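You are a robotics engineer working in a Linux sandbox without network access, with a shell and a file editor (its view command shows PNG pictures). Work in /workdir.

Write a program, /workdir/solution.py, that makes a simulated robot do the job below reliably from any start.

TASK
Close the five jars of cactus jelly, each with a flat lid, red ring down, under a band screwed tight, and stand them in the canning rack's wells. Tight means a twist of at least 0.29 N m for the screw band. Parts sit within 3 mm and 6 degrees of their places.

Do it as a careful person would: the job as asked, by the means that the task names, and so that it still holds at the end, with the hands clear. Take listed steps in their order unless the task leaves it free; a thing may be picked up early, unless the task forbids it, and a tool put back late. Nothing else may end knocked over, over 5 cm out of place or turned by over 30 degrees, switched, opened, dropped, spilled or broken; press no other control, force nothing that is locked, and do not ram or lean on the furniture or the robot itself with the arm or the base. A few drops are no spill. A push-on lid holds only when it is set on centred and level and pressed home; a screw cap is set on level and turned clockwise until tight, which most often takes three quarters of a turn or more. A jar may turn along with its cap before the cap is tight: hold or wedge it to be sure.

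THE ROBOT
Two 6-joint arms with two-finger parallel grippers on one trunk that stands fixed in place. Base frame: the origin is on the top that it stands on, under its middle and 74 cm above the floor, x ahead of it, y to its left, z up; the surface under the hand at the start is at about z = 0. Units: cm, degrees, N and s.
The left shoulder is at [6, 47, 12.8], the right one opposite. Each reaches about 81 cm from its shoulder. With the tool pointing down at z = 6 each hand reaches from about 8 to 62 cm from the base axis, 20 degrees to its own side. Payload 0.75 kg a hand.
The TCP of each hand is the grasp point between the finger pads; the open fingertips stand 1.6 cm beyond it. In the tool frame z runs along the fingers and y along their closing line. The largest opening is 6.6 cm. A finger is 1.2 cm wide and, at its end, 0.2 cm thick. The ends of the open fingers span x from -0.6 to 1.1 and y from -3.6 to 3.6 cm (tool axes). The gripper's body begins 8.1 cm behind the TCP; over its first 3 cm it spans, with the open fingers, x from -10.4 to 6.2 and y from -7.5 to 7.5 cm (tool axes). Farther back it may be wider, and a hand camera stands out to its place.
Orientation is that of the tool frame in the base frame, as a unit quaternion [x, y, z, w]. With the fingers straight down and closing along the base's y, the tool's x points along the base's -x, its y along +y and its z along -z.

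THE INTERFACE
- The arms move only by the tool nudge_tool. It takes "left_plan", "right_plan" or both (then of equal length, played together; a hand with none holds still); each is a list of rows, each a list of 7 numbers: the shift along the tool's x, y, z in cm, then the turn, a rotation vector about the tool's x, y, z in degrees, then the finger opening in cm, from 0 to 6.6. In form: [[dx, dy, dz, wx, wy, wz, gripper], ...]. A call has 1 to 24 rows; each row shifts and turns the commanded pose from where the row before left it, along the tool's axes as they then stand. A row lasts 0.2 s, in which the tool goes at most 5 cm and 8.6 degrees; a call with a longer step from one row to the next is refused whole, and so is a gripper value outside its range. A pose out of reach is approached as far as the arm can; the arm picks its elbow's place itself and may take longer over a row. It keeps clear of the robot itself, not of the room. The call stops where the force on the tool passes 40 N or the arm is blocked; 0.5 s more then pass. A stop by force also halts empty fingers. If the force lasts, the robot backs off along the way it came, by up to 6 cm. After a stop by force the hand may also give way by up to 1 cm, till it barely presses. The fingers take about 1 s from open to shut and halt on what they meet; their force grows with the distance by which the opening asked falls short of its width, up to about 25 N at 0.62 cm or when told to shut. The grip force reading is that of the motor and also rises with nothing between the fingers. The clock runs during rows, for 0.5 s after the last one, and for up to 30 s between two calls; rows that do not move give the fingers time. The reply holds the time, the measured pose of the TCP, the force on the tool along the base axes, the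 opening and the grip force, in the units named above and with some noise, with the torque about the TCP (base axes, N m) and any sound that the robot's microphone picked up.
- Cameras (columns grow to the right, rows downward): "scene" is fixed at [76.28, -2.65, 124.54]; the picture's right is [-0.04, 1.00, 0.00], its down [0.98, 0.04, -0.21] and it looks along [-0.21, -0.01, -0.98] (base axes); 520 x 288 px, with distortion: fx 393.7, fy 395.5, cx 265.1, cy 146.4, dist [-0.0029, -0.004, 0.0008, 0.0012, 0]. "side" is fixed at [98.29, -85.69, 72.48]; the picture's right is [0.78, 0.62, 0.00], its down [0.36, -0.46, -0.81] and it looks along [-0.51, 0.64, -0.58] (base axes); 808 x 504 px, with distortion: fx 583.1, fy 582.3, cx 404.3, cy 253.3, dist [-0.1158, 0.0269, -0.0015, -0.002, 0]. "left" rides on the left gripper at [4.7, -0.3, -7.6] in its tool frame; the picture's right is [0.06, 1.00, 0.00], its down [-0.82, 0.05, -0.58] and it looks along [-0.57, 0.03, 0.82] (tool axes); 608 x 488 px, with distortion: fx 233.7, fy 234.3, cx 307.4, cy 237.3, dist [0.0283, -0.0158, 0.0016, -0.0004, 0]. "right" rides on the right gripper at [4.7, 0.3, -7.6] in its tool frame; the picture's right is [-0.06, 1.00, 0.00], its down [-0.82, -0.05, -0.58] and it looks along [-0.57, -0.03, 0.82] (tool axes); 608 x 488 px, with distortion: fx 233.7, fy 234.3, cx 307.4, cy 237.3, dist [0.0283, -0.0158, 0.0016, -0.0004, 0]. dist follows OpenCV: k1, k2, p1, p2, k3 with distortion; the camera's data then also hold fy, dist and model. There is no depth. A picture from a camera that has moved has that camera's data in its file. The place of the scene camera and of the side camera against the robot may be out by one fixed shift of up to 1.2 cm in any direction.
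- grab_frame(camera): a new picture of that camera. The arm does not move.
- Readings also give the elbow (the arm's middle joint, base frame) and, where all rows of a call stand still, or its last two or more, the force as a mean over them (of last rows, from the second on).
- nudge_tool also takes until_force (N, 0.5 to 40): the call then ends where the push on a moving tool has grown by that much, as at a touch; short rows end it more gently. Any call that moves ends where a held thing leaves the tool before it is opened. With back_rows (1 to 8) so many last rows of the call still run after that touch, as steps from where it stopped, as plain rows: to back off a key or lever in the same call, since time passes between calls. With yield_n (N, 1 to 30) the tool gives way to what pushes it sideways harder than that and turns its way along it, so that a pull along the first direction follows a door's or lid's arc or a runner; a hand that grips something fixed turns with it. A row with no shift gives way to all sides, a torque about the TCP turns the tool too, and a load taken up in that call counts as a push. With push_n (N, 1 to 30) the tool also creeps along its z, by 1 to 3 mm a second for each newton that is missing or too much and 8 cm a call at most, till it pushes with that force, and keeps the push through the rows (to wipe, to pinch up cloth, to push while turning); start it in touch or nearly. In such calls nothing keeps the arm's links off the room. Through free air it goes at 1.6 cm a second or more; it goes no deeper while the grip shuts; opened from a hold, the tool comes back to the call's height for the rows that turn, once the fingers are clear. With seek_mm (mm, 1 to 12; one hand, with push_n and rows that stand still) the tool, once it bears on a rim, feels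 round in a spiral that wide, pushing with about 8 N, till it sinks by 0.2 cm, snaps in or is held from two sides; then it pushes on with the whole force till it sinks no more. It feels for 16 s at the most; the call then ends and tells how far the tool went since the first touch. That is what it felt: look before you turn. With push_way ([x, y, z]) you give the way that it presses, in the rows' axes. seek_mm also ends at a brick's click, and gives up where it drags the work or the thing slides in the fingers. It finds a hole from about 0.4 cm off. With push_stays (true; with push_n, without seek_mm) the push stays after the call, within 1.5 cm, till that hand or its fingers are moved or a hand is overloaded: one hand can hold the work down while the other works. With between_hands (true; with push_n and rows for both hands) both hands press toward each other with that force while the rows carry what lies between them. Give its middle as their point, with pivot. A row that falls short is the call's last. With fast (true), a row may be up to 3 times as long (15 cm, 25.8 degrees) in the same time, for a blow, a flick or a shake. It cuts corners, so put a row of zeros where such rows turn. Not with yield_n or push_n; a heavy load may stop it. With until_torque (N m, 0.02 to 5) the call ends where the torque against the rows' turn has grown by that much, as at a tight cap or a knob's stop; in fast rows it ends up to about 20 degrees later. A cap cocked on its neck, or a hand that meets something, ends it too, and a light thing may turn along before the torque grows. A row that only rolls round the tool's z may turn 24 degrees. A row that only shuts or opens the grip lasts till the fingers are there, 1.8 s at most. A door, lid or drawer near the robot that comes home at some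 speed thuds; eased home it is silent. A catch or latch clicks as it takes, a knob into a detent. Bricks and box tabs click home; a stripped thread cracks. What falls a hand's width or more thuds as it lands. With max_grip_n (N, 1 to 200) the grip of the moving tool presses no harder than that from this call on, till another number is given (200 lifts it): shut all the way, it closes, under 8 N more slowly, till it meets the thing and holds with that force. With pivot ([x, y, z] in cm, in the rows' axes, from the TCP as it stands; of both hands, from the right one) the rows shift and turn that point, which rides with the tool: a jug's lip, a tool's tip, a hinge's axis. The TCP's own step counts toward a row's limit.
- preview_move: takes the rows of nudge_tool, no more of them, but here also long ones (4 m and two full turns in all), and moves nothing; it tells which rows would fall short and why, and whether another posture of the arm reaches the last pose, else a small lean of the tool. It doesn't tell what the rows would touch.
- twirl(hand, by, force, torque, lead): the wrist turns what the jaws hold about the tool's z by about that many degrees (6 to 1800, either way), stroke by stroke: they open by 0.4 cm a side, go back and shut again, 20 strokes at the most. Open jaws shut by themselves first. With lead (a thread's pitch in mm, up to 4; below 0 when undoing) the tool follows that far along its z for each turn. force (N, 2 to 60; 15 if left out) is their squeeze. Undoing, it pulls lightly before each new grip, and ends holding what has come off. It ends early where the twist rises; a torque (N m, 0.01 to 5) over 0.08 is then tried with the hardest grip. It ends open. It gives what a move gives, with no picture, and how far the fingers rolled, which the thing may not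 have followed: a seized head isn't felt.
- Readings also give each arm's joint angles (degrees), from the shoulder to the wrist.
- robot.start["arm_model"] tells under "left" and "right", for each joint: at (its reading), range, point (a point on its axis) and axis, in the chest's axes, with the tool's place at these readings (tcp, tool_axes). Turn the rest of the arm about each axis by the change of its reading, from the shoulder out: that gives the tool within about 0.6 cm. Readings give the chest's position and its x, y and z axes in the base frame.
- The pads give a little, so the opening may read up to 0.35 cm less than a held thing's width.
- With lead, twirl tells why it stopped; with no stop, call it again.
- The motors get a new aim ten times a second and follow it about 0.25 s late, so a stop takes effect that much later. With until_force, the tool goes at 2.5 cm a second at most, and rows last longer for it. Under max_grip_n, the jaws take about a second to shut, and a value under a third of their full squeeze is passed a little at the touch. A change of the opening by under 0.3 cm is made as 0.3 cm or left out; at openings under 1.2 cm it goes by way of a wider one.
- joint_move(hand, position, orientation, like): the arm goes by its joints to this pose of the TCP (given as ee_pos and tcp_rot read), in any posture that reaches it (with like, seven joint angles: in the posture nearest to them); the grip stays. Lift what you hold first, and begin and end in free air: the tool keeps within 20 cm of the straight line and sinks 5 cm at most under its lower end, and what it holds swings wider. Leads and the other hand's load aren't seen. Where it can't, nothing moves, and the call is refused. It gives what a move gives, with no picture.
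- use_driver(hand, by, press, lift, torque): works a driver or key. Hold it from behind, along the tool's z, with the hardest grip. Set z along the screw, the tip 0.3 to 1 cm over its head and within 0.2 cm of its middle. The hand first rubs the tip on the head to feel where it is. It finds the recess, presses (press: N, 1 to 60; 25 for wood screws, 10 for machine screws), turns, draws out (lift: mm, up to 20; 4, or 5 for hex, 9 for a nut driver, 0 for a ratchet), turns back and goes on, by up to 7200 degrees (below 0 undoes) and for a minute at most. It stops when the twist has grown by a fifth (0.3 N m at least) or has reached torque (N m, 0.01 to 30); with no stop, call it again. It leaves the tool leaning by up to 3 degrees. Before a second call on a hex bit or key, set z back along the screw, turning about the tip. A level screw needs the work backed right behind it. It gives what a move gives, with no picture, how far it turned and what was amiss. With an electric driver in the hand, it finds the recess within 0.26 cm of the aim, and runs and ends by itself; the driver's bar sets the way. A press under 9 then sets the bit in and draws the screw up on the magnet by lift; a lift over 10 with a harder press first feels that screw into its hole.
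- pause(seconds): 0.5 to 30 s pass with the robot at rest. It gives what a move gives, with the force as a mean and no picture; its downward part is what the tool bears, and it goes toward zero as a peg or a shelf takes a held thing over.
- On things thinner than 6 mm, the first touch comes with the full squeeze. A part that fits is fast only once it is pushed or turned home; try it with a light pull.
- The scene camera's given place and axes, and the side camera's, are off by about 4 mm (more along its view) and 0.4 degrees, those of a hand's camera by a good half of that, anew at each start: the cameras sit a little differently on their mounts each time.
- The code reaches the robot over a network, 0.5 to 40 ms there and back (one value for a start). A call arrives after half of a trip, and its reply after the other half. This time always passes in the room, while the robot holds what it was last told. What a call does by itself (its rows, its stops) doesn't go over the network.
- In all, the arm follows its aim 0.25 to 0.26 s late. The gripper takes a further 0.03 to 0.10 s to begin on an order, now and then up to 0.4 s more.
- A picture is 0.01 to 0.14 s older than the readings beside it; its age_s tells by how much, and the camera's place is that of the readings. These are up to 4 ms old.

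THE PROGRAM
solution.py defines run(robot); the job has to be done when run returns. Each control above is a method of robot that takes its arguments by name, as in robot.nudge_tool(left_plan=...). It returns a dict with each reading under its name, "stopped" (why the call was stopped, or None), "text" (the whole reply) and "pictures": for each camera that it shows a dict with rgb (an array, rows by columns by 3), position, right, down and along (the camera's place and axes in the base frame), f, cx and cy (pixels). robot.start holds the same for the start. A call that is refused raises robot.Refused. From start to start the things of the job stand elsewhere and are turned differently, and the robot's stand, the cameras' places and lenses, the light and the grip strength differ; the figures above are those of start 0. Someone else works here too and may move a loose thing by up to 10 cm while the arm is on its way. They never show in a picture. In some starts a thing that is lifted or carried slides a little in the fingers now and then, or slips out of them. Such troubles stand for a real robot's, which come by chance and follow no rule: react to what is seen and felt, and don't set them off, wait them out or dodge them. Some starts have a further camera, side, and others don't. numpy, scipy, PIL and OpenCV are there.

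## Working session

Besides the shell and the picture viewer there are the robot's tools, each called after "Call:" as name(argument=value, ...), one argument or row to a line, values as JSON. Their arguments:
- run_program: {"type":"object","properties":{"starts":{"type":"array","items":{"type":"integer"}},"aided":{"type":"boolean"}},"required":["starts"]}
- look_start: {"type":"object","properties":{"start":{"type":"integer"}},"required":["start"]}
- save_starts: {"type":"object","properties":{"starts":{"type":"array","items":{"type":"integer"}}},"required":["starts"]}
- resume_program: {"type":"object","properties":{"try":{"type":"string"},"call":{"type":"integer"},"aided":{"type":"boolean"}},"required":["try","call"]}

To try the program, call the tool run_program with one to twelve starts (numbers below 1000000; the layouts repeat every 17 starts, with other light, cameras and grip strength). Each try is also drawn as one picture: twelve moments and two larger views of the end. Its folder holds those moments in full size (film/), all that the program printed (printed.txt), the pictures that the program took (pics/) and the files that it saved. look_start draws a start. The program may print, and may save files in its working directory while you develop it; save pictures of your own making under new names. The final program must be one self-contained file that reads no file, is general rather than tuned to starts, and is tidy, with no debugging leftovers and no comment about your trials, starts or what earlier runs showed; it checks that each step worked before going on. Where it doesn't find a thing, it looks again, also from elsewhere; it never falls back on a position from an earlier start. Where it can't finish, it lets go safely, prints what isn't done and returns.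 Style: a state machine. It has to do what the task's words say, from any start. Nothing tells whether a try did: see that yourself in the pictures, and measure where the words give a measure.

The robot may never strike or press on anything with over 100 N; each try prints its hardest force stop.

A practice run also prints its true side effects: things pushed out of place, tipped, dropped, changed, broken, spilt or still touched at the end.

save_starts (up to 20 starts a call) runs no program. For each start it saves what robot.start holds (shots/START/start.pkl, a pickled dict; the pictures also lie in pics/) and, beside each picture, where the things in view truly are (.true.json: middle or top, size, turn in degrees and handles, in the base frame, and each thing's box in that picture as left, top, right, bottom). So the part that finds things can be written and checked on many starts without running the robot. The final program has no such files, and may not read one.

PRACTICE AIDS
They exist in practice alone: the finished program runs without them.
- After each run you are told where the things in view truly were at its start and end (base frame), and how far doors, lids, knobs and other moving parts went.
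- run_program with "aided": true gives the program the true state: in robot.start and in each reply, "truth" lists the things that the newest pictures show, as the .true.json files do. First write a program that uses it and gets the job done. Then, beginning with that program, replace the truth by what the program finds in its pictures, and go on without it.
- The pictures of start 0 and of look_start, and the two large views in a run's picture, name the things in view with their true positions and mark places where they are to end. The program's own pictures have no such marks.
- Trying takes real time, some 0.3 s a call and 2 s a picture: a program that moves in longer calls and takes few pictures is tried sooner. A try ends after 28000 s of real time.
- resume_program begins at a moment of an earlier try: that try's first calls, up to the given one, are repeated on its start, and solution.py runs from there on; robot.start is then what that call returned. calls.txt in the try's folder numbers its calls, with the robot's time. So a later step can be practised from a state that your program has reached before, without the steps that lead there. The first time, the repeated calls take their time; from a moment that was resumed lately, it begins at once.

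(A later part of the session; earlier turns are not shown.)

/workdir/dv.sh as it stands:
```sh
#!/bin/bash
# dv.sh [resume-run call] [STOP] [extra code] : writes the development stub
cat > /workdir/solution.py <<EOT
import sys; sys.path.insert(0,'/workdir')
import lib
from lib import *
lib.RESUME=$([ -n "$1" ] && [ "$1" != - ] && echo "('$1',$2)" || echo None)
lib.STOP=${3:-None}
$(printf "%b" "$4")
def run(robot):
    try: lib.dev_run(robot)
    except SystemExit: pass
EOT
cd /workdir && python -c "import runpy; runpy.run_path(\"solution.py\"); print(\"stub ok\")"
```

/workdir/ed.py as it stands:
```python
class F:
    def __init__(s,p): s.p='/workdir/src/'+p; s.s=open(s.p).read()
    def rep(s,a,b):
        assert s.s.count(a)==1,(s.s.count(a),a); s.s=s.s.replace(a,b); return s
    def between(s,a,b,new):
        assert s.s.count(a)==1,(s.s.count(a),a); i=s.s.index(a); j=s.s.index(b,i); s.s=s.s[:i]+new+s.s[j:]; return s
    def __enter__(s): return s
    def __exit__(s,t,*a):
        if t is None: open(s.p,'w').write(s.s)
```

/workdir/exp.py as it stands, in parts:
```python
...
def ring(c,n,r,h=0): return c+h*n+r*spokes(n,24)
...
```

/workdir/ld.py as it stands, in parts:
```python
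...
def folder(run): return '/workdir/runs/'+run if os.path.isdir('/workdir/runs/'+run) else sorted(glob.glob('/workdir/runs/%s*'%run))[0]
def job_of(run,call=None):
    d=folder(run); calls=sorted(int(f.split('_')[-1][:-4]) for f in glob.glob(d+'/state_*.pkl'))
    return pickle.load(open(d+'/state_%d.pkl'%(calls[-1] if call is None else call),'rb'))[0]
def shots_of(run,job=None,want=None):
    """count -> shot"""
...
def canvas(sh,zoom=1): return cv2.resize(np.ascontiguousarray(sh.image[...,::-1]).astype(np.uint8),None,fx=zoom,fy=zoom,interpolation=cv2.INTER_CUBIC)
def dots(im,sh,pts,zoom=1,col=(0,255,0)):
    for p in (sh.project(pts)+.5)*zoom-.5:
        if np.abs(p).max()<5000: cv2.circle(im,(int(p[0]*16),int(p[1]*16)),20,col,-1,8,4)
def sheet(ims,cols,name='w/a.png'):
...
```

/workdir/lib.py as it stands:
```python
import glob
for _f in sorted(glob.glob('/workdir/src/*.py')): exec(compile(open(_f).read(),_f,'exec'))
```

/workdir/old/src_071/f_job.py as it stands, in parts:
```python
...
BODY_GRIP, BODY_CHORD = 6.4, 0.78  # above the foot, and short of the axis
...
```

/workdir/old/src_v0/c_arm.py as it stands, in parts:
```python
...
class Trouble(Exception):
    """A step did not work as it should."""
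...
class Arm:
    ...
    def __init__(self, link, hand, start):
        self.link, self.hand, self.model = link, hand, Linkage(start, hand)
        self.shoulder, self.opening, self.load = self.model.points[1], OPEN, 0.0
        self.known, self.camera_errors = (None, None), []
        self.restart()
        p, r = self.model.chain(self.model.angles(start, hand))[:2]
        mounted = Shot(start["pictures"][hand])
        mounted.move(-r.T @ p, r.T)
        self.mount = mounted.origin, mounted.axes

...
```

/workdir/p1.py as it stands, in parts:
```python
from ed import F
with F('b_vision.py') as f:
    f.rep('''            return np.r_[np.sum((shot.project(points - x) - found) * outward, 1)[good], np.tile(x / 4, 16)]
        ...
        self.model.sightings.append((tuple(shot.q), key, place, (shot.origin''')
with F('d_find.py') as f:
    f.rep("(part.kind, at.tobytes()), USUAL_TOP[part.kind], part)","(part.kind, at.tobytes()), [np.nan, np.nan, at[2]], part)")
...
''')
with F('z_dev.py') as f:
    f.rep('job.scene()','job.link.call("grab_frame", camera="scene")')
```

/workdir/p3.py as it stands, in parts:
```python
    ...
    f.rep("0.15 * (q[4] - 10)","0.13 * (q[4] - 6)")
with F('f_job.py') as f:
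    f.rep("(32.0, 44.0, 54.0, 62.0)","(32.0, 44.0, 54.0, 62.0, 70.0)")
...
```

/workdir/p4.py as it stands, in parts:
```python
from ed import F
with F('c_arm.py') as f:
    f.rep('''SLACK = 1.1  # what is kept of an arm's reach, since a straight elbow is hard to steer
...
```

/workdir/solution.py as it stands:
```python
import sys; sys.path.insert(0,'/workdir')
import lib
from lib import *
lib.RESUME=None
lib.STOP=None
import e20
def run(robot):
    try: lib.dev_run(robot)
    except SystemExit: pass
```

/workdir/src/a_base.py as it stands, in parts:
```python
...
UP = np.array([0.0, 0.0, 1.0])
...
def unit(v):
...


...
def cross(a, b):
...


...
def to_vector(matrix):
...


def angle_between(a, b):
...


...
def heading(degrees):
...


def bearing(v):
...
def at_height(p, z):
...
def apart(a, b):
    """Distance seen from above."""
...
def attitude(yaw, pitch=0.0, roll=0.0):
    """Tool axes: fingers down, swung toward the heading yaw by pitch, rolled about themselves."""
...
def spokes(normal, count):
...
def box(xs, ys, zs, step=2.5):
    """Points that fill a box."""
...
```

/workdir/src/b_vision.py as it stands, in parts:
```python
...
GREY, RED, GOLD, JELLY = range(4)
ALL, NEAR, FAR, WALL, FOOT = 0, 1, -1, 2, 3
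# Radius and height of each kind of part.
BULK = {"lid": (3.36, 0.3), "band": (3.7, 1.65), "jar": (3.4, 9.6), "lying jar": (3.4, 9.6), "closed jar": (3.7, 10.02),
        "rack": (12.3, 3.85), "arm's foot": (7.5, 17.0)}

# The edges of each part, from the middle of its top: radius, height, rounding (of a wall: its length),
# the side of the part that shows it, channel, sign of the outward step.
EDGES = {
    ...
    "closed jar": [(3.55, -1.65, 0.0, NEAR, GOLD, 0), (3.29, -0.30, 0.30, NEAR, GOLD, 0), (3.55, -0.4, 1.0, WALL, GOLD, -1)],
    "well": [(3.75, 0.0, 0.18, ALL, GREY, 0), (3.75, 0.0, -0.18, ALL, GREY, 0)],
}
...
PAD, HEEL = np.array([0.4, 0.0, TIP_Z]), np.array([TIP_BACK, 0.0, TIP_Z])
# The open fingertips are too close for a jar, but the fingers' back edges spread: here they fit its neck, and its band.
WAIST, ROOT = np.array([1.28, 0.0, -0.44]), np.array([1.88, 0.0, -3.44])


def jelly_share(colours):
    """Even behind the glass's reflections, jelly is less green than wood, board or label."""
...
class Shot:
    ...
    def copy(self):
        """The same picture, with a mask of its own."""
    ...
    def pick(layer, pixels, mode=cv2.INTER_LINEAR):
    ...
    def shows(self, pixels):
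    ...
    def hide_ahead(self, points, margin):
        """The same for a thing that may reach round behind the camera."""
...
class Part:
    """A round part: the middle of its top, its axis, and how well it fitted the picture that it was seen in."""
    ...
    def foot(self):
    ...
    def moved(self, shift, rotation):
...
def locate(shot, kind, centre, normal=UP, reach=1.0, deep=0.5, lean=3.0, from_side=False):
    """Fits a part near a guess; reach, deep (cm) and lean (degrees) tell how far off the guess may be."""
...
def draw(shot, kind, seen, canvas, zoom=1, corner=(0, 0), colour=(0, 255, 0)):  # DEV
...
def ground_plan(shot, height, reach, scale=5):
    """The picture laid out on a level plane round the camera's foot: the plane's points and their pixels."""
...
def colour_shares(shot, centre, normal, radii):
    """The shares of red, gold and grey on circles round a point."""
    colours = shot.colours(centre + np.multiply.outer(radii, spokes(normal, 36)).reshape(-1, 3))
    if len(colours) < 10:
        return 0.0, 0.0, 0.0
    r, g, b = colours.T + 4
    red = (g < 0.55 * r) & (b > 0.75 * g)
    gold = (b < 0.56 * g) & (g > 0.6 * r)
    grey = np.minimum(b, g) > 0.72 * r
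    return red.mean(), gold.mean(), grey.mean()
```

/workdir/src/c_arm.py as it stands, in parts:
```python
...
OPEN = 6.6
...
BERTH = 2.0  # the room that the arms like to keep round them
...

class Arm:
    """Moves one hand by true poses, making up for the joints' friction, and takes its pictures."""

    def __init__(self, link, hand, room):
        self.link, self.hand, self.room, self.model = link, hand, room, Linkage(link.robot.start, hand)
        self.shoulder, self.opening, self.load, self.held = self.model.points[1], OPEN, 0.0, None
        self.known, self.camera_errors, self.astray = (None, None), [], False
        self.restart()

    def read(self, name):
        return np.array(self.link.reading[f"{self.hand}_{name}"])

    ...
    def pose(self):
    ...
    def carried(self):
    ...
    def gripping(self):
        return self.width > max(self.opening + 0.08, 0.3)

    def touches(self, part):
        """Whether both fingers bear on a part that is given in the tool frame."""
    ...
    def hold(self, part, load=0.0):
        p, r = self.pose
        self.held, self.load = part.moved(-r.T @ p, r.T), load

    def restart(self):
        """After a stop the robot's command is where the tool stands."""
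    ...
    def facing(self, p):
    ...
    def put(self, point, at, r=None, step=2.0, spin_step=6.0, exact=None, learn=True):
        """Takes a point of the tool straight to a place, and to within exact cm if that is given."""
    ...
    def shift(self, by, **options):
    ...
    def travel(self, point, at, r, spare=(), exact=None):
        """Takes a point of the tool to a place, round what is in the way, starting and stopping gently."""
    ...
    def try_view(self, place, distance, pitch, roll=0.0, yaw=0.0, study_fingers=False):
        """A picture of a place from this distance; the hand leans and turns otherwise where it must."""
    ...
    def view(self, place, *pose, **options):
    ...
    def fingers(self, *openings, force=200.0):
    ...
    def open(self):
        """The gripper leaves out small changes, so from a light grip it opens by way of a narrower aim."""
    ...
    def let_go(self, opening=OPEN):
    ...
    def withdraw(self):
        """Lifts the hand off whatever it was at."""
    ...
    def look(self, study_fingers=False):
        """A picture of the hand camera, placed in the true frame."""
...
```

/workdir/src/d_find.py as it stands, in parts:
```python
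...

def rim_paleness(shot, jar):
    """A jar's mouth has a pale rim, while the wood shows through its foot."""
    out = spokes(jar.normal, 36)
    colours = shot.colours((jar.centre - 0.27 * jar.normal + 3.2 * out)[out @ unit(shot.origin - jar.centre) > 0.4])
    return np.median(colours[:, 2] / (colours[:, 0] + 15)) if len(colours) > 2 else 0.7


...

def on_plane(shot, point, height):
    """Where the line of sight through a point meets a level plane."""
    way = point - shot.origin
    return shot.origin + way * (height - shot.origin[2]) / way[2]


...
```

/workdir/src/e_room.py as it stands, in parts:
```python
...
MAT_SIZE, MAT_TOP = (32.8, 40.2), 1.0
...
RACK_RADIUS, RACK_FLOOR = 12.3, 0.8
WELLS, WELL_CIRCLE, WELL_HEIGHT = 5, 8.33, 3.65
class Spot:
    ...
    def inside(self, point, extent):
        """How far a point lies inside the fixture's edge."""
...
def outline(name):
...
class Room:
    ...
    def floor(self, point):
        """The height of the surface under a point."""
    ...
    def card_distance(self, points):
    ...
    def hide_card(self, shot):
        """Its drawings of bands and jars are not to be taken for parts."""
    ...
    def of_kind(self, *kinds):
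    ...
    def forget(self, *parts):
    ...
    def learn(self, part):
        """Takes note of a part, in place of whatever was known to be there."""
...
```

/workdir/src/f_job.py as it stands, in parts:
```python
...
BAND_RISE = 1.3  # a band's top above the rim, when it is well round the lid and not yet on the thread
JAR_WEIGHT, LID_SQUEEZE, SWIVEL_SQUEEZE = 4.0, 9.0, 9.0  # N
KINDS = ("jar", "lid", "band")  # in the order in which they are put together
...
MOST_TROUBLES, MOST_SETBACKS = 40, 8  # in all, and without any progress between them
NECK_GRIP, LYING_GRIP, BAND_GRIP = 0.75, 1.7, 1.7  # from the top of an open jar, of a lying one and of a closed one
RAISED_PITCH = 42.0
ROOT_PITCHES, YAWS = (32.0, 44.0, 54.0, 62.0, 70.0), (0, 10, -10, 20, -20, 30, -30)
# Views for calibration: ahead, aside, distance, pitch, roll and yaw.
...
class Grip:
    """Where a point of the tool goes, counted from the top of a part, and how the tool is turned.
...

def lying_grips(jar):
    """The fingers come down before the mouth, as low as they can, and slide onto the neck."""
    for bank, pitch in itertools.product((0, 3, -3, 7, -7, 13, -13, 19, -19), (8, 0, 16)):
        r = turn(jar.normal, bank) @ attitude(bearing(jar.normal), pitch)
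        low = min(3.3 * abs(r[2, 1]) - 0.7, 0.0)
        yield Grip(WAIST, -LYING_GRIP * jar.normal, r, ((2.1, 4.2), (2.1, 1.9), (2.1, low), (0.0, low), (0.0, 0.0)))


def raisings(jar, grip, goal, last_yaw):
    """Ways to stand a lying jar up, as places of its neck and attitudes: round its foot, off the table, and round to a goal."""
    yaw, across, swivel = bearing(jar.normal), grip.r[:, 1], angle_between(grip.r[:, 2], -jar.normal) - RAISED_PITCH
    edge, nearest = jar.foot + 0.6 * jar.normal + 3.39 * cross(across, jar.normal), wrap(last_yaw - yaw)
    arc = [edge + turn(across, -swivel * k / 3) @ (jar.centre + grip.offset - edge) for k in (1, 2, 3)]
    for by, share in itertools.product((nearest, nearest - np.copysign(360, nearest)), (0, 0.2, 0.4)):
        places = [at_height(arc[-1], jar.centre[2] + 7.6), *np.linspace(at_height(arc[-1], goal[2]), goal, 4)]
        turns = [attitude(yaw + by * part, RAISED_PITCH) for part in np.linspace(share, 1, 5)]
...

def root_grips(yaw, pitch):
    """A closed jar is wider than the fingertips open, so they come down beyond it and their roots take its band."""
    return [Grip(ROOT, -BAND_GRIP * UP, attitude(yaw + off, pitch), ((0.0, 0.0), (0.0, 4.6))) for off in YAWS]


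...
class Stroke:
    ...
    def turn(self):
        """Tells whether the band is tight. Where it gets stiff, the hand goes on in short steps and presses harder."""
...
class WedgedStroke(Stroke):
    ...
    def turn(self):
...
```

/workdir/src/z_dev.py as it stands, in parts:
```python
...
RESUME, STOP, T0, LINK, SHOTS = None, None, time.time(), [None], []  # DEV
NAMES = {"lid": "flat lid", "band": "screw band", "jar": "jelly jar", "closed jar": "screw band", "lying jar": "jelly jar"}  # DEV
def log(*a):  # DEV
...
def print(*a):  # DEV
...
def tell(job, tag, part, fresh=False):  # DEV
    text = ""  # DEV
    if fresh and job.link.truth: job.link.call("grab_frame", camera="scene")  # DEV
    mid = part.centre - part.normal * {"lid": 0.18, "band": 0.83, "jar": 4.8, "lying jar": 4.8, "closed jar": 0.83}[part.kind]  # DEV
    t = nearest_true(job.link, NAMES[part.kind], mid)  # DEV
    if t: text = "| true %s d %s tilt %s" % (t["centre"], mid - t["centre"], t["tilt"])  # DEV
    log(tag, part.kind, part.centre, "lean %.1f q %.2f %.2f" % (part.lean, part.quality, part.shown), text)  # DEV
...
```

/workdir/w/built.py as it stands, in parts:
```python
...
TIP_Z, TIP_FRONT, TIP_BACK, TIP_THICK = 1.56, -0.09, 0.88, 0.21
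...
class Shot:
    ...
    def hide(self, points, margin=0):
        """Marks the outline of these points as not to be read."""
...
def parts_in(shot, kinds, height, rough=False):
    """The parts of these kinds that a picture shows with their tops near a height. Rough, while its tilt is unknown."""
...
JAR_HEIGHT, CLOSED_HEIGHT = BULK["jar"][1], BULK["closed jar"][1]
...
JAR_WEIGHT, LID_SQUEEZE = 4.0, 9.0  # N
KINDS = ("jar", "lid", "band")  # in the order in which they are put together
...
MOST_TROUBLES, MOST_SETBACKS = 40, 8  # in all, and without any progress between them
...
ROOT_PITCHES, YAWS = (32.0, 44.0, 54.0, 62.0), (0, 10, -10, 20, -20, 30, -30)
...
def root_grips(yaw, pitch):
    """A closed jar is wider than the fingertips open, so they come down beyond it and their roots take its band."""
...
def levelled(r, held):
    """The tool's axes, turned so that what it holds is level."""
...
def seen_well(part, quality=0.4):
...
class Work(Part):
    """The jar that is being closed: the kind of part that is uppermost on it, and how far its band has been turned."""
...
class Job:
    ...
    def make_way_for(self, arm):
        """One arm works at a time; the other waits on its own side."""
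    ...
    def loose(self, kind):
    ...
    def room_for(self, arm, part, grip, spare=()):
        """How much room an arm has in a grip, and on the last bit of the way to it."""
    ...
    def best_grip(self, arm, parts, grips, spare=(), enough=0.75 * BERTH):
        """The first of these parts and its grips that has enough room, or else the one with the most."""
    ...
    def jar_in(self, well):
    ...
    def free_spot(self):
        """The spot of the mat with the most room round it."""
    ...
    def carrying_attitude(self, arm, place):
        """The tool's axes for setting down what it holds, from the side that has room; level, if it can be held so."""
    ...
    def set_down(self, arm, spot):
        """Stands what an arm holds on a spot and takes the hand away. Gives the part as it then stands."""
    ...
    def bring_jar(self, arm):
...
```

```bash
cd /workdir && cp -r src old/src_pre088 && cat > p7.py <<'E'
from ed import F
with F('b_vision.py') as f:
    f.between('BULK = {', '\n# The edges of each part', '''BULK = {"lid": (3.36, 0.3), "band": (3.7, 1.65), "jar": (3.4, 9.6), "closed jar": (3.7, 10.02), "lying jar": (3.4, 9.6),
        "lying closed jar": (3.5, 10.02), "puck": (1.8, 1.3), "rack": (12.3, 3.85), "arm's foot": (7.5, 17.0)}
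''')
    f.rep('''    "well": [''', '''    "lying closed jar": [(3.05, -2.8, 6.2, WALL, JELLY, -1), (3.05, -9.27, 0.0, FOOT, JELLY, -1), (3.55, -1.65, 0.0, NEAR, GOLD, 0),
                         (3.5, -0.1, 0.0, NEAR, GOLD, 0), (3.55, -0.3, 1.2, WALL, GOLD, -1)],
    "well": [''')
    f.rep('''WAIST, ROOT = np.array([1.28, 0.0, -0.44]), np.array([1.88, 0.0, -3.44])
''', '''WAIST, ROOT = np.array([1.28, 0.0, -0.44]), np.array([1.88, 0.0, -3.44])
BLADE = np.array([0.7, 0.0, -0.44])  # and here they take its body
''')
with F('d_find.py') as f:
    f.between('def rim_paleness', 'def on_plane', '''def mouth_shows(shot, jar):
    """A jar's mouth has a pale rim or a golden band, while the wood shows through its foot."""
    if jar.kind == "lying closed jar":
        out = spokes(jar.normal, 36)
        colours = shot.colours((jar.centre - 0.85 * jar.normal + 3.55 * out)[out @ unit(shot.origin - jar.centre) > 0.4])
        return 1 - np.median(colours[:, 2] / (colours[:, 1] + 4)) / 1.6 if len(colours) > 2 else 0.7
    out = spokes(jar.normal, 36)
    colours = shot.colours((jar.centre - 0.27 * jar.normal + 3.2 * out)[out @ unit(shot.origin - jar.centre) > 0.4])
    return np.median(colours[:, 2] / (colours[:, 0] + 15)) if len(colours) > 2 else 0.7


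def locate_lying(shot, kind, middle, yaw, floor, reach):
    """Fits a jar that lies on its side, by its middle and the heading of its mouth."""
    radius, height = BULK[kind]
    for reach, deep, lean in ((reach, 0.6, 10.0), (0.5, 0.1, 3.0), (0.0, 0.1, 3.0)):
        jar = locate(shot, kind, middle + height / 2 * heading(yaw), heading(yaw), reach, deep, lean)
        middle, yaw = on_plane(shot, jar.middle, floor + radius), bearing(jar.normal)
    return Part(kind, middle + height / 2 * heading(yaw), heading(yaw), jar.quality, jar.shown)


def lying_jars_in(shot, kind, floor):
    """Patches of jelly are tried as jars on their sides, turned every way. floor gives the height under a point."""
    points, pixels = ground_plan(shot, BULK[kind][0], 26, 2)
    jelly = cv2.GaussianBlur(np.float32(jelly_share(shot.pick(shot.image, pixels)) > 0.8) * shot.shows(pixels), (0, 0), 6)
    found = []
    for middle in points[(jelly == cv2.dilate(jelly, np.ones((13, 13)))) & (jelly > 0.2)]:
        fits = [locate_lying(shot, kind, middle, yaw, floor(middle), 3.5) for yaw in range(0, 360, 20)]
        jar = max(fits, key=lambda fit: fit.quality * fit.shown)
        ways = [jar, locate_lying(shot, kind, jar.middle, bearing(-jar.normal), floor(middle), 0.6)]
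        found.append(max(ways, key=lambda way: mouth_shows(shot, way) + 0.3 * way.quality))
    return [jar for jar in found if jar.quality > 0.43 and jar.shown > 0.55]


''')
with F('z_dev.py') as f:
    f.rep('"lying jar": "jelly jar"}', '"lying jar": "jelly jar", "lying closed jar": "jelly jar"}')
    f.rep('"lying jar": 4.8,', '"lying jar": 4.8, "lying closed jar": 5.22,')
E
python p7.py && cat > t82.py <<'E'
from ld import *
import lib
ims=[]
for run,calls in (('086_start5',(1118,1120,1122,1124)),('086_start15',(246,248,250,252))):
    job=job_of(run); S=shots_of(run,want=lambda c,h:c in calls)
    for c,sh in S.items():
        im=canvas(sh,1); job.room.hide_card(sh)
        t=time.time(); L=lying_jars_in(sh,'lying closed jar',job.room.floor)
        for j in L:
            o=Part(j.kind,j.foot,-j.normal)
            print(run,c,j.middle,round(bearing(j.normal)),'q %.2f %.2f'%(j.quality,j.shown),'mouth %.2f foot %.2f'%(mouth_shows(sh,j),mouth_shows(sh,o)),round(time.time()-t,1)); draw(sh,j.kind,j,im)
        for lid in job_of(run,[int(l.split()[0]) for l in open(folder(run)+'/log.txt') if '== choose_station' in l][0]).room.of_kind('lid'):
            dots(im,sh,at_height(lid.centre,2.28)+1.8*spokes(UP,16),1,(255,0,0))
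        ims.append(im[:300])
sheet(ims,2)
E
OMP_NUM_THREADS=1 python t82.py; python - <<'E'
import re
for r in ('086_start5','086_start15','086_start8'):
    print(open('/workdir/runs/%s/printed.txt'%r).read()[-300:][-100:])
E
ls runs/086_start8/film | tail -3
```

```text
086_start5 1118 [48.51 12.43  4.5 ] 7 q 0.44 0.84 mouth 0.75 foot 0.43 0.7
086_start5 1120 [48.5  12.42  4.5 ] 6 q 0.56 1.00 mouth 0.75 foot 0.44 0.7
086_start5 1122 [48.52 12.47  4.5 ] 7 q 0.47 0.85 mouth 0.76 foot 0.47 0.7
086_start5 1124 [48.43 12.4   4.5 ] 6 q 0.55 1.00 mouth 0.74 foot 0.44 0.7
086_start15 246 [48.65 10.1   4.5 ] -6 q 0.56 1.00 mouth 0.74 foot 0.42 0.7
086_start15 248 [48.72 10.11  4.5 ] -5 q 0.60 1.00 mouth 0.77 foot 0.38 0.7
086_start15 250 [48.85 10.21  4.5 ] -7 q 0.59 1.00 mouth 0.76 foot 0.42 0.7
086_start15 252 [48.78 10.1   4.5 ] -6 q 0.57 1.00 mouth 0.78 foot 0.40 0.7

1379 Trouble: no further jar is seen
1380 Not done: 1 of the jars do not stand closed in the rack.


1756 Trouble: no further jar is seen
1757 Not done: 1 of the jars do not stand closed in the rack.


1655 Trouble: no further jar is seen
1656 Not done: 1 of the jars do not stand closed in the rack.

09_1864s.png
10_2416s.png
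11_2554s.png
```

View /workdir/w/a.png

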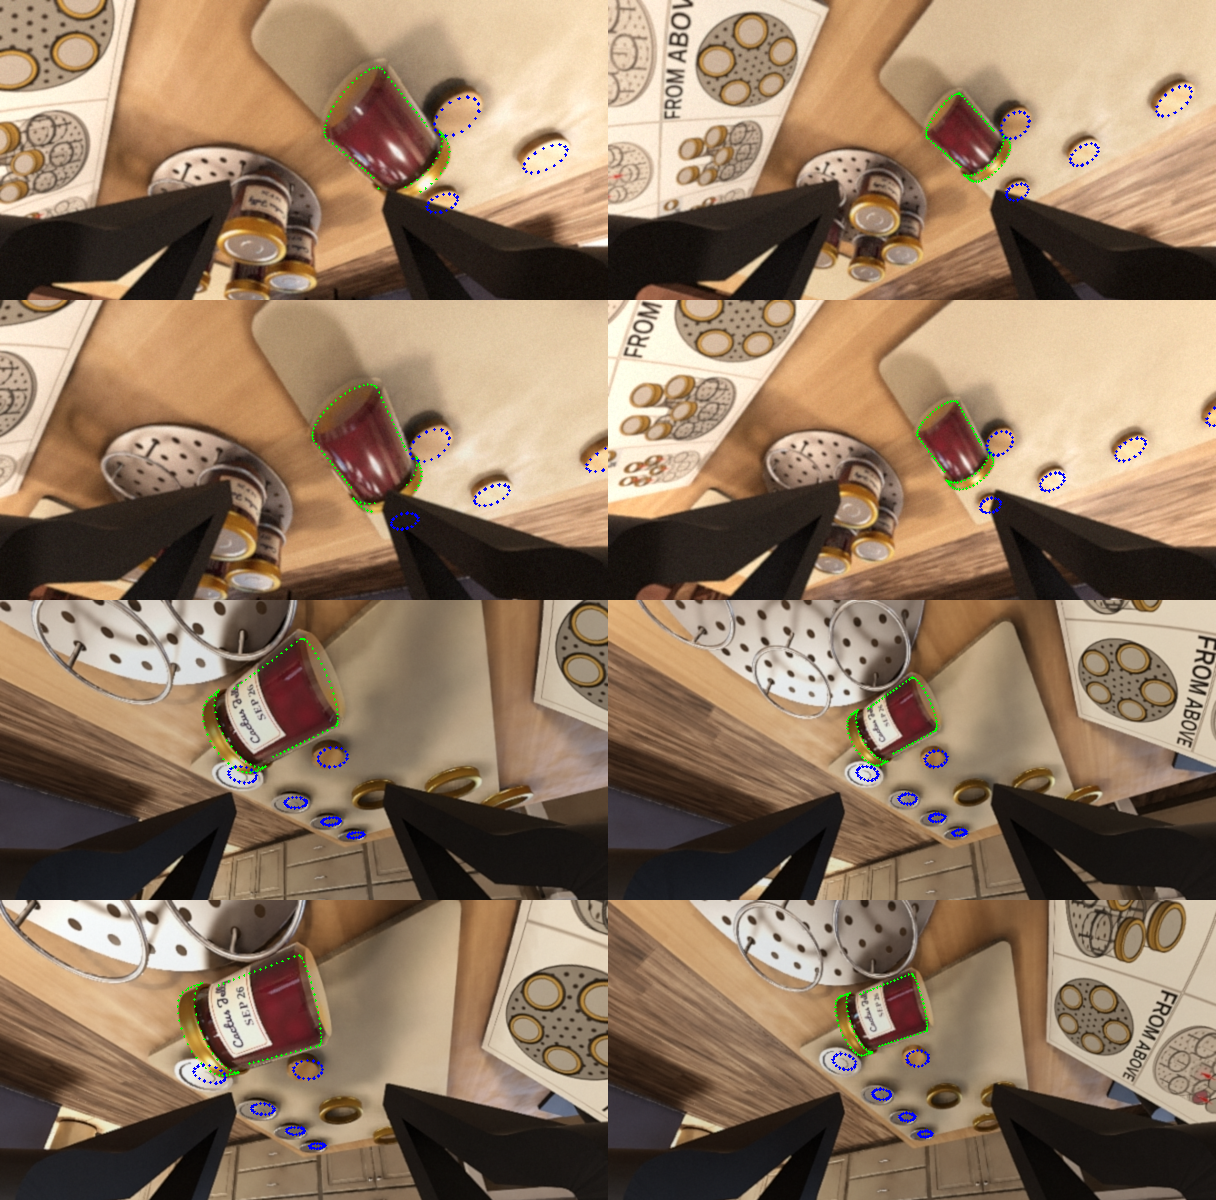

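```bash
cd /workdir && cat > p8.py <<'E'
from ed import F
with F('d_find.py') as f:
    f.between('''    if jar.kind == "lying closed jar":''', 'def locate_lying', '''    out, closed = spokes(jar.normal, 36), jar.kind == "lying closed jar"
    back, radius = (0.85, 3.55) if closed else (0.27, 3.2)
    r, g, b = shot.colours((jar.centre - back * jar.normal + radius * out)[out @ unit(shot.origin - jar.centre) > 0.4]).T
    return np.median(1 - b / (1.6 * g + 6) if closed else b / (r + 15)) if len(r) > 2 else 0.7


''')
with F('b_vision.py') as f:
    f.rep('np.minimum(b, g) > 0.72 * r', 'np.minimum(b, g) > 0.62 * r')
with F('c_arm.py') as f:
    f.rep('''        self.known, self.camera_errors, self.astray = (None, None), [], False
''', '''        self.known, self.camera_errors = (None, None), []
        self.astray = self.slipped = False
''')
    f.rep('''        return self.width > max(self.opening + 0.08, 0.3)''', '''        return not self.slipped and self.width > max(self.opening + 0.08, 0.3)''')
    f.rep('''        self.held, self.load = part.moved(-r.T @ p, r.T), load
''', '''        self.held, self.load, self.slipped = part.moved(-r.T @ p, r.T), load, False
''')
    f.rep('''                self.restart()
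                raise Trouble(reply''', '''                self.slipped = self.slipped or "left the tool" in reply["stopped"]
                self.restart()
                raise Trouble(reply''')
    f.rep('''class Arm:
    """Moves one hand by true poses, making up for the joints' friction, and takes its pictures."""
''', '''class Arm:
    """Moves one hand by true poses, making up for the joints' friction, and takes its pictures."""
    slipped = False  # DEV
''')
with F('f_job.py') as f:
    f.rep('JAR_WEIGHT, LID_SQUEEZE, SWIVEL_SQUEEZE = 4.0, 9.0, 9.0', 'JAR_WEIGHT, LID_SQUEEZE, SWIVEL_SQUEEZE = 4.0, 9.0, 7.0')
    f.rep('''NECK_GRIP, LYING_GRIP, BAND_GRIP = 0.75, 1.7, 1.7  # from the top of an open jar, of a lying one and of a closed one
RAISED_PITCH = 42.0
''', '''NECK_GRIP, BODY_GRIP, BAND_GRIP = 0.75, 4.5, 1.7  # from the top of an open jar, of a lying one and of a closed one
''')
    f.between('def lying_grips', 'def root_grips', '''def lying_grips(jar):
    """The fingers come down beyond the foot, or beyond an open mouth, and slide along the body as low as they can."""
    ends = [BODY_GRIP + 0.4] * (jar.kind == "lying jar") + [BODY_GRIP - BULK[jar.kind][1] - 1.5]
    for pitches in ((6, -3, 15), (24, 33)):
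        for bank, pitch, end in itertools.product((0, 4, -4, 8, -8, 13, -13, 19, -19), pitches, ends):
            r = turn(jar.normal, bank) @ attitude(bearing(jar.normal), pitch)
            low = 0.35 - 3.39 - min(r[2] @ (tip - BLADE + side * 3.4 * EY) for tip in (HEEL, PAD - 0.5 * EX) for side in (1, -1))
            aside = low * r[2, 1] * cross(UP, jar.normal) * np.sign(r[:, 1] @ cross(UP, jar.normal))
            stops = ((end, 6.2), (end, 2.5), (end, low), (end / 2, low), (0.0, low), (0.0, max(low, 0.0)))
            grip = Grip(BLADE, -BODY_GRIP * jar.normal, r, ())
            grip.stops = [grip.offset + ahead * jar.normal - up / abs(r[2, 2] / np.cos(pitch * RADIAN)) * turn(jar.normal, bank) @ -UP for ahead, up in stops]
            yield grip


''')
E
echo
```

```text
(no output)
```

```bash
cd /workdir && python - <<'E'
s=open('p8.py').read()
i=s.index("    f.between('def lying_grips'")
s=s[:i]+r"""    f.between('def lying_grips', 'def root_grips', '''def lying_grips(jar):
    \"\"\"The fingers come down beyond the foot, or beyond an open mouth, and slide along the body as low as they can.\"\"\"
    for pitches in ((6, -3, 15), (24, 33)):
        for bank, pitch in itertools.product((0, 4, -4, 8, -8, 13, -13, 19, -19), pitches):
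            r, up = (turn(jar.normal, bank) @ v for v in (attitude(bearing(jar.normal), pitch), UP))
            tips = (box((TIP_FRONT, TIP_BACK), (-3.4, 3.4), (TIP_Z, TIP_Z), 7) - BLADE) @ r.T
            low, along = (0.35 - BULK["jar"][0] - tips[:, 2].min()) / up[2], tips @ jar.normal
            mouth, foot = BODY_GRIP + 0.5 - along.min(), BODY_GRIP - BULK[jar.kind][1] - 0.7 - along.max()
            for end in (mouth, foot) if jar.kind == "lying jar" else (foot,):
                stops = ((end, 6.6), (end, 2.6), (end, low), (end / 2, low), (0.0, low), (0.0, max(low, 0.0)))
                yield Grip(BLADE, -BODY_GRIP * jar.normal, r, stops, up)


''')
    f.between('    def __init__(self, point, offset, r, stops', 'def lid_grips', '''    def __init__(self, point, offset, r, stops=((0.0, 0.0), (0.0, 3.0)), up=UP):
        self.point, self.offset, self.r = point, offset, r
        self.ahead = unit(cross(r[:, 1], UP))
        self.stops = [offset + ahead * self.ahead + rise * up for ahead, rise in stops]


''')
    f.between('class Work(Part)', 'class Job', '''class Work(Part):
    \"\"\"The jar that is being closed: the kind of part that is uppermost on it, and how far its band has been turned.\"\"\"
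    lost = False  # DEV

    def __init__(self, centre):
        super().__init__("jar", centre)
        self.top, self.strokes, self.tight, self.lost = "jar", 0, False, False


''')
    f.rep('''        held = sum(arm.held.kind in (kind, "closed jar") for arm in self.arms if arm.held)
''', '''        held = kind != "jar" and self.left.held is not None and self.left.held.kind == kind
''')
    f.between('''            shot = shot.copy()
            for jar in (*taken''', '    def search', '''            for jar in self.lying_in(shot, "lying jar", taken):
                tell(self, "new", jar)  # DEV
                self.room.learn(jar)

    def lying_in(self, shot, kind, taken):
        shot = shot.copy()
        for jar in (*taken, *self.loose("jar")):
            shot.hide_ahead(jar.outline(), 3)
        return lying_jars_in(shot, kind, self.room.floor)

''')
    f.rep('seen_well(found, 0.3) and arm.touches(found) else', 'seen_well(found, 0.45 if arm.load else 0.3) and arm.touches(found) else')
    f.between('    def top_of_work', '    # ------------------------------------------------------------ planning', '''    def top_in(self, shot, reach):
        \"\"\"The top of the jar in work, if a picture shows it standing within this reach of its last place.\"\"\"
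        jar, others = self.work, [*self.stowed.values(), *self.loose("jar")]
        self.room.hide_card(shot)
        tops = [top for top in parts_in(shot, ("band",) if jar.tight else KINDS, jar.centre[2] + 0.4)
                if abs(top.centre[2] - jar.centre[2]) < 2.5 and apart(top.centre, jar.centre) < reach
                and all(apart(top.centre, other.centre) > 5 for other in others)]
        return min(tops, key=lambda top: apart(top.centre, jar.centre), default=None)

    def top_of_work(self, arm):
        \"\"\"The part that is uppermost on the jar in work, and the picture that shows it.\"\"\"
        jar = self.work
        for distance, pitch in ((15, 20), (26, 15)):
            shot = arm.view(jar.centre, distance, pitch, yaw=self.change)
            if top := self.top_in(shot, 12):
                log("work shows", top.kind, "off %.2f rise %.2f lean %.1f" % (apart(top.centre, jar.centre), top.centre[2] - jar.centre[2], top.lean))  # DEV
                tell(self, "top", top)  # DEV
                return top, shot
        jar.lost = True
        raise Trouble("the jar in work is not seen")

    def place_work(self, at, lost=False):
        \"\"\"Takes note of where the jar in work stands. An open one that is off the mat is to be fetched anew.\"\"\"
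        jar = self.work
        jar.centre, jar.lost = at_height(at, self.room.floor(at) + JAR_HEIGHT), lost
        self.room.forget(jar)
        self.room.parts.append(jar)
        if jar.top == "jar" and not lost and self.room.mat.inside(at, MAT_SIZE) < 2.5:
            self.work = None

''')
    f.rep('        if gap < 0:\n', '        if gap < -min(0.1 * self.setbacks, 0.4):\n')
    f.rep('for pitch in (45, 50))]', 'for pitch in (45, 50, 55))]')
    f.rep('for pitch in (45, 40, 50, 55)}', 'for pitch in (45, 40, 50, 55, 60)}')
    f.between('    def carrying_attitude', '    # ------------------------------------------------------------ getting ready', '''    def carrying_attitude(self, arm, place):
        \"\"\"The tool's axes for setting down what it holds, from the side that has room; a jar may lean a little for reach.\"\"\"
        held, arm.held, options = arm.held, None, []
        level = arm.pose[1] if held.kind == "closed jar" else levelled(arm.pose[1], held)
        yaw, top = arm.facing(place) - bearing(cross(level[:, 1], UP)), Part(held.kind, place + BULK[held.kind][1] * UP)
        for lean, off in itertools.product((0, 3, 6) if arm.load else (0,), (*YAWS, 40, -40)):
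            grip = Grip(held.centre, 0 * UP, turn(UP, yaw + off) @ turn(level[:, 1], -lean) @ level)
            options.append((min(self.room_for(arm, top, grip, [self.work]), 0.75 * BERTH) - 0.2 * lean, grip.r))
        arm.held = held
        return max(options, key=lambda option: option[0])[1]

''')
    f.between('''        if self.work:
            return self.inspect_station
        if len(self.stowed)''', '''        if self.left.held and self.left.held.kind == "band":''', '''        if self.work:
            return self.find_work if self.work.lost else self.inspect_closed_jar if self.work.tight else self.inspect_station
        if len(self.stowed) == WELLS:
            return self.finish
        for jar in sorted(self.loose("lying jar"), key=lambda jar: -jar.middle[1]):
            if not self.loose("jar") or jar.middle[1] > self.room.rack.origin[1] - RACK_RADIUS:
                return partial(self.stand_up, jar)
        if not self.loose("jar"):
            return self.look_for_jars
''')
    f.rep('''            r = levelled(r, arm.held)
''', '''            r = self.carrying_attitude(arm, spot)
''')
    f.between('    def stand_up', '    def take_jar', '''    def find_work(self):
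        \"\"\"The jar in work has fallen or has been moved. Looks where it was last, then over the whole top.\"\"\"
        jar, kind = self.work, "lying closed jar" if self.work.strokes else "lying jar"
        places = sorted([at_height(jar.centre, 4), *box((22, 62), (-54, 54), (4, 4), 20)], key=lambda place: apart(place, jar.centre))
        for arm in sorted(self.arms, key=lambda arm: arm is not self.busy):
            for place in [place for place in places if place is places[0] or 25 < apart(place, arm.shoulder) < 64]:
                shot = self.make_way_for(arm).try_view(place, 25, 8, yaw=self.change)
                if shot and (top := self.top_in(shot, np.inf)):
                    jar.top = top.kind
                    self.place_work(top.centre)
                    return self.next_step
                for lying in self.lying_in(shot, kind, [*self.stowed.values(), *self.loose("lying jar")]) if shot else ():
                    tell(self, "found", lying)  # DEV
                    self.room.forget(jar)
                    self.work = jar if jar.strokes else None
                    return partial(self.stand_up, self.room.learn(lying))
        raise Trouble("the jar in work is not found")

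    def stand_up(self, jar):
        \"\"\"Takes a lying jar by its body, with the nearer hand.\"\"\"
        def seen(shot, reach):
            found = locate_lying(shot, jar.kind, jar.middle, bearing(jar.normal), self.room.floor(jar.middle), reach)
            tell(self, "lying", found)  # DEV
            self.room.forget(jar)
            if not seen_well(found, 0.33) or mouth_shows(shot, found) < 0.62:
                raise Trouble("the lying jar is not where it was")
            return self.room.learn(found)

        arm = min(self.arms, key=lambda arm: apart(arm.shoulder, jar.middle))
        if arm.held:
            return self.put_aside
        self.make_way_for(arm).open()
        jar = seen(arm.view(jar.middle - 3 * heading(arm.facing(jar.middle)), 22, 3, yaw=self.change), 2.0)
        grip = self.best_grip(arm, [jar], lying_grips)[1]
        arm.travel(BLADE, jar.centre - 3.2 * jar.normal - 7.5 * grip.r[:, 2], grip.r, exact=0.15)
        jar = seen(arm.look(), 1.0)
        grip = self.best_grip(arm, [jar], lying_grips)[1]
        log("grip", to_vector(attitude(bearing(jar.normal)).T @ grip.r), (grip.stops[0] - grip.offset) @ jar.normal, self.room_for(arm, jar, grip))  # DEV
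        for stop, step, exact in zip(grip.stops, (1.0, 0.7, 0.35, 0.35, 0.35, 0.35), (None, 0.06, 0.08, 0.15, None, None)):
            arm.put(BLADE, jar.centre + stop + self.change / 80 * grip.r[:, 1], grip.r, step=step, exact=exact)
            log("at", (arm.pose[0] + arm.pose[1] @ BLADE - jar.centre - stop) @ turn(UP, bearing(jar.normal)), arm.read("contact_force"), arm.q)  # DEV
        if arm.fingers(5.0) < 5.9:
            raise Trouble("the fingers have missed the lying jar")
        log("w", arm.width, arm.read("finger_force"))  # DEV
        tell(self, "gripped", jar, True)  # DEV
        self.room.forget(jar)
        self.work = self.work or Work(jar.middle)
        arm.hold(Part("closed jar" if self.work.strokes else "jar", jar.centre, jar.normal), JAR_WEIGHT)
        arm.shift(3 * UP, step=0.6)
        return partial(self.bring_jar, arm)

    def upend(self, arm, spot):
        \"\"\"Sets a jar that is held across the fingers on the edge of its foot, and lets it swivel upright round that edge.\"\"\"
        def grips(_):
            for pitch, off in itertools.product((56, 62, 50), YAWS):
                grip = Grip(BLADE, -BODY_GRIP * UP, attitude(arm.facing(spot) + off, pitch))
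                edge, slant = 3.0 * grip.ahead - height * UP, angle_between(grip.r @ held.normal, UP)
                arc = [edge + turn(grip.r[:, 1], slant * k / 3) @ (grip.offset - edge) for k in (3, 2, 1, 0)]
                grip.stops = [arc[0] + 2.5 * UP, *arc, arc[-1] + 3.3 * grip.r[:, 2], arc[-1] + 3.3 * grip.r[:, 2] + 7.5 * UP]
                yield grip

        held, height = arm.held, BULK[arm.held.kind][1]
        jar, arm.held = Part(held.kind, spot + height * UP), None
        try:
            grip = self.best_grip(arm, [jar], grips)[1]
        finally:
            arm.held = held
        above, *arc, beyond_it, clear = jar.centre + grip.stops
        arm.travel(BLADE, above, grip.r, exact=0.2)
        tell(self, "slanted", arm.carried, True)  # DEV
        arm.put(BLADE, arc[0] - 0.3 * UP, step=0.35, learn=False)
        arm.load = 0.0
        arm.fingers(5.0, force=SWIVEL_SQUEEZE)
        for at in arc[1:]:
            arm.put(BLADE, at - 0.2 * UP, step=0.3, learn=False)
            log("swivel", arm.pose[0] + arm.pose[1] @ BLADE - at, arm.read("contact_force"), arm.width, arm.read("finger_force"))  # DEV
            tell(self, "swivel", jar, True)  # DEV
        arm.let_go()
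        self.place_work(spot)
        arm.put(BLADE, beyond_it, step=0.4, learn=False)
        arm.put(BLADE, clear, step=0.6)
        tell(self, "upright", jar, True)  # DEV

''')
    f.rep('''        self.room.forget(jar)
        arm.hold(Part("jar", jar.centre), JAR_WEIGHT)
''', '''        self.room.forget(jar)
        self.work = Work(jar.centre)
        arm.hold(Part("jar", jar.centre), JAR_WEIGHT)
''')
    f.between('    def bring_jar', '    # ------------------------------------------------------------ closing it', '''    def bring_jar(self, arm, back=False):
        \"\"\"Stands a jar on the station, or back on the board where the right hand can't take it there.\"\"\"
        across = arm.held.normal[2] > -0.2
        back = arm is self.right and (back or across or self.work.strokes)
        spot = self.free_spot(arm) if back else self.station
        if across:
            self.upend(arm, spot)
        else:
            self.set_down(arm, spot)
        if not back and not self.work.strokes:
            self.setbacks = 0
        return self.next_step

''')
    f.rep('''        self.leave(arm)
        return Part(kind, spot + BULK[kind][1] * UP)

    def leave(self, arm):''', '''        self.leave(arm, spot)
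        return Part(kind, spot + BULK[kind][1] * UP)

    def leave(self, arm, spot=None):''')
    f.rep('''        if arm.load:
            arm.load = 0.0
            arm.shift(0.1 * UP, learn=False)
        arm.let_go(2.0 if held.kind == "band" else OPEN)
''', '''        if arm.load:
            arm.load = 0.0
            arm.shift(0.1 * UP, learn=False)
            self.place_work(spot)
        arm.let_go(2.0 if held.kind == "band" else OPEN)
''')
    f.rep('''            jar.centre = at_height(top.centre, jar.centre[2] + self.room.floor(top.centre) - self.room.floor(jar.centre))
            return self.inspect_station
''', '''            self.place_work(top.centre)
            return self.next_step
''')
    f.rep('''        return self.inspect_closed_jar if jar.tight and rise < 0.75 else partial(self.tighten, top)''',
          '''        jar.tight = jar.tight and rise < 0.75
        return self.inspect_closed_jar if jar.tight else partial(self.tighten, top)''')
    f.rep('''        arm.hold(lid)
        arm.shift(3 * UP, step=1.0)
''', '''        arm.hold(lid)
        arm.shift(3 * UP, step=1.0)
        if 1.2 < lid.centre[2] - self.room.floor(lid.centre) < 2.2:
            self.room.learn(Part("puck", lid.foot))
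''')
    f.rep('''        for back, up, reach in ((6.0, 5.0, 2.0), (0.07 * (pitch - 30), 2.5, 0.8)):
            arm.travel(ROOT, jar.centre - back * grip.ahead + (clear + up) * UP, grip.r, [self.work], exact=0.15)
''', '''        for back, up, reach, spare in ((6.0, 5.0, 2.0, []), (0.07 * (pitch - 30), 2.5, 0.8, [self.work])):
            arm.travel(ROOT, jar.centre - back * grip.ahead + (clear + up) * UP, grip.r, spare, exact=0.15)
''')
    f.rep('''        self.room.forget(self.work)
        self.work = None
        arm.hold(jar, JAR_WEIGHT)
''', '''        self.room.forget(self.work)
        arm.hold(jar, JAR_WEIGHT)
''')
    f.rep('''                shot.hide(jar.outline(), 3)
            wells =''', '''                shot.hide_ahead(jar.outline(), 3)
            wells =''')
    f.rep('''        held, arm.held = arm.held, None
        grip = self.best_grip(arm, [self.jar_in(well)], lambda jar: root_grips(arm.facing(ring), pitch), [self.room.rack])[1]
        arm.held = held
        arm.travel(foot, ring + 2.0 * UP, levelled(grip.r, held))
''', '''        with arm.unladen():
            grip = self.best_grip(arm, [self.jar_in(well)], lambda jar: root_grips(arm.facing(ring), pitch), [self.room.rack])[1]
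        arm.travel(foot, ring + 2.0 * UP, levelled(grip.r, arm.held))
''')
    f.rep('''            if arm.carried.foot[2] < ring[2] - 0.7:
                break
''', '''            if arm.carried.foot[2] < ring[2] - 0.7:
                break
            if arm.carried.foot[2] > ring[2] + 0.5:
                raise Trouble("something is in the way above the ring")
''')
    f.rep('''        self.work = self.room.learn(Work(spot + JAR_HEIGHT * UP, closed=True))
        self.leave(arm)
''', '''        self.leave(arm, spot)
''')
    f.between('''            if arm.held and not arm.gripping:''', '''        if self.left.held and (given_up''', '''            if arm.held and not arm.gripping:
                if arm.held.kind not in ("lid", "band") and self.work:
                    self.place_work(arm.carried.middle, lost=True)
                arm.held, arm.load = None, 0.0
            arm.withdraw()
        given_up = self.troubles > MOST_TROUBLES or self.setbacks > MOST_SETBACKS
        for arm in self.arms:
            if arm.held and arm.held.kind not in ("lid", "band"):
                self.work = self.work or Work(arm.carried.centre)
                arm.load = JAR_WEIGHT
                return partial(self.bring_jar, arm, self.setbacks > 2)
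''')
    f.rep('''        return self.inspect_closed_jar if self.work and self.work.tight else self.take_stock''',
          '''        return self.next_step if self.work and (self.work.lost or self.work.tight) else self.take_stock''')
    f.rep('''        held, arm.held, options = arm.held, None, []
''', '''        held, options = arm.held, []
''')
    f.rep('''            options.append((min(self.room_for(arm, top, grip, [self.work]), 0.75 * BERTH) - 0.2 * lean, grip.r))
        arm.held = held
''', '''            with arm.unladen():
                options.append((min(self.room_for(arm, top, grip, [self.work]), 0.75 * BERTH) - 0.2 * lean, grip.r))
''')
    f.rep('''        jar, arm.held = Part(held.kind, spot + height * UP), None
        try:
            grip = self.best_grip(arm, [jar], grips)[1]
        finally:
            arm.held = held
''', '''        jar = Part(held.kind, spot + height * UP)
        with arm.unladen():
            grip = self.best_grip(arm, [jar], grips)[1]
''')
with F('c_arm.py') as f:
    f.rep('''    def restart(self):''', '''    @contextmanager
    def unladen(self):
        \"\"\"For plans that are to leave what is held out of account.\"\"\"
        held, self.held = self.held, None
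        try:
            yield
        finally:
            self.held = held

    def restart(self):''')
with F('a_base.py') as f:
    f.rep('from contextlib import suppress', 'from contextlib import contextmanager, suppress')
with F('e_room.py') as f:
    f.rep('''        gaps = [self.card_distance(points)]
''', '''        card = self.card_distance(points)
        gaps = [min(card, 5 * card)]
''')
""".replace('\\"','"')
open('p8.py','w').write(s)
E
python p8.py && python build.py w/built.py
```

```text
2144 lines; longest 175
```

```bash
cd /workdir && cat > e12.py <<'E'
import lib
orig=lib.Job.next_step
def next_step(self):
    if self.loose("lying jar"):
        self.had=True
        return lib.partial(self.stand_up,self.loose("lying jar")[0])
    if getattr(self,'had',False):
        return None
    return orig(self)
lib.Job.next_step=next_step
grips=lib.lying_grips
def foot_first(jar):
    G=list(grips(jar)); return sorted(G,key=lambda g:(g.stops[0]-g.offset)@jar.normal>0)
lib.lying_grips=foot_first
E
./dv.sh - - "lambda job,name: name in ('take_jar','take_lid','take_band')" "lib.HALT=True\nimport e12"
```

```text
stub ok
```

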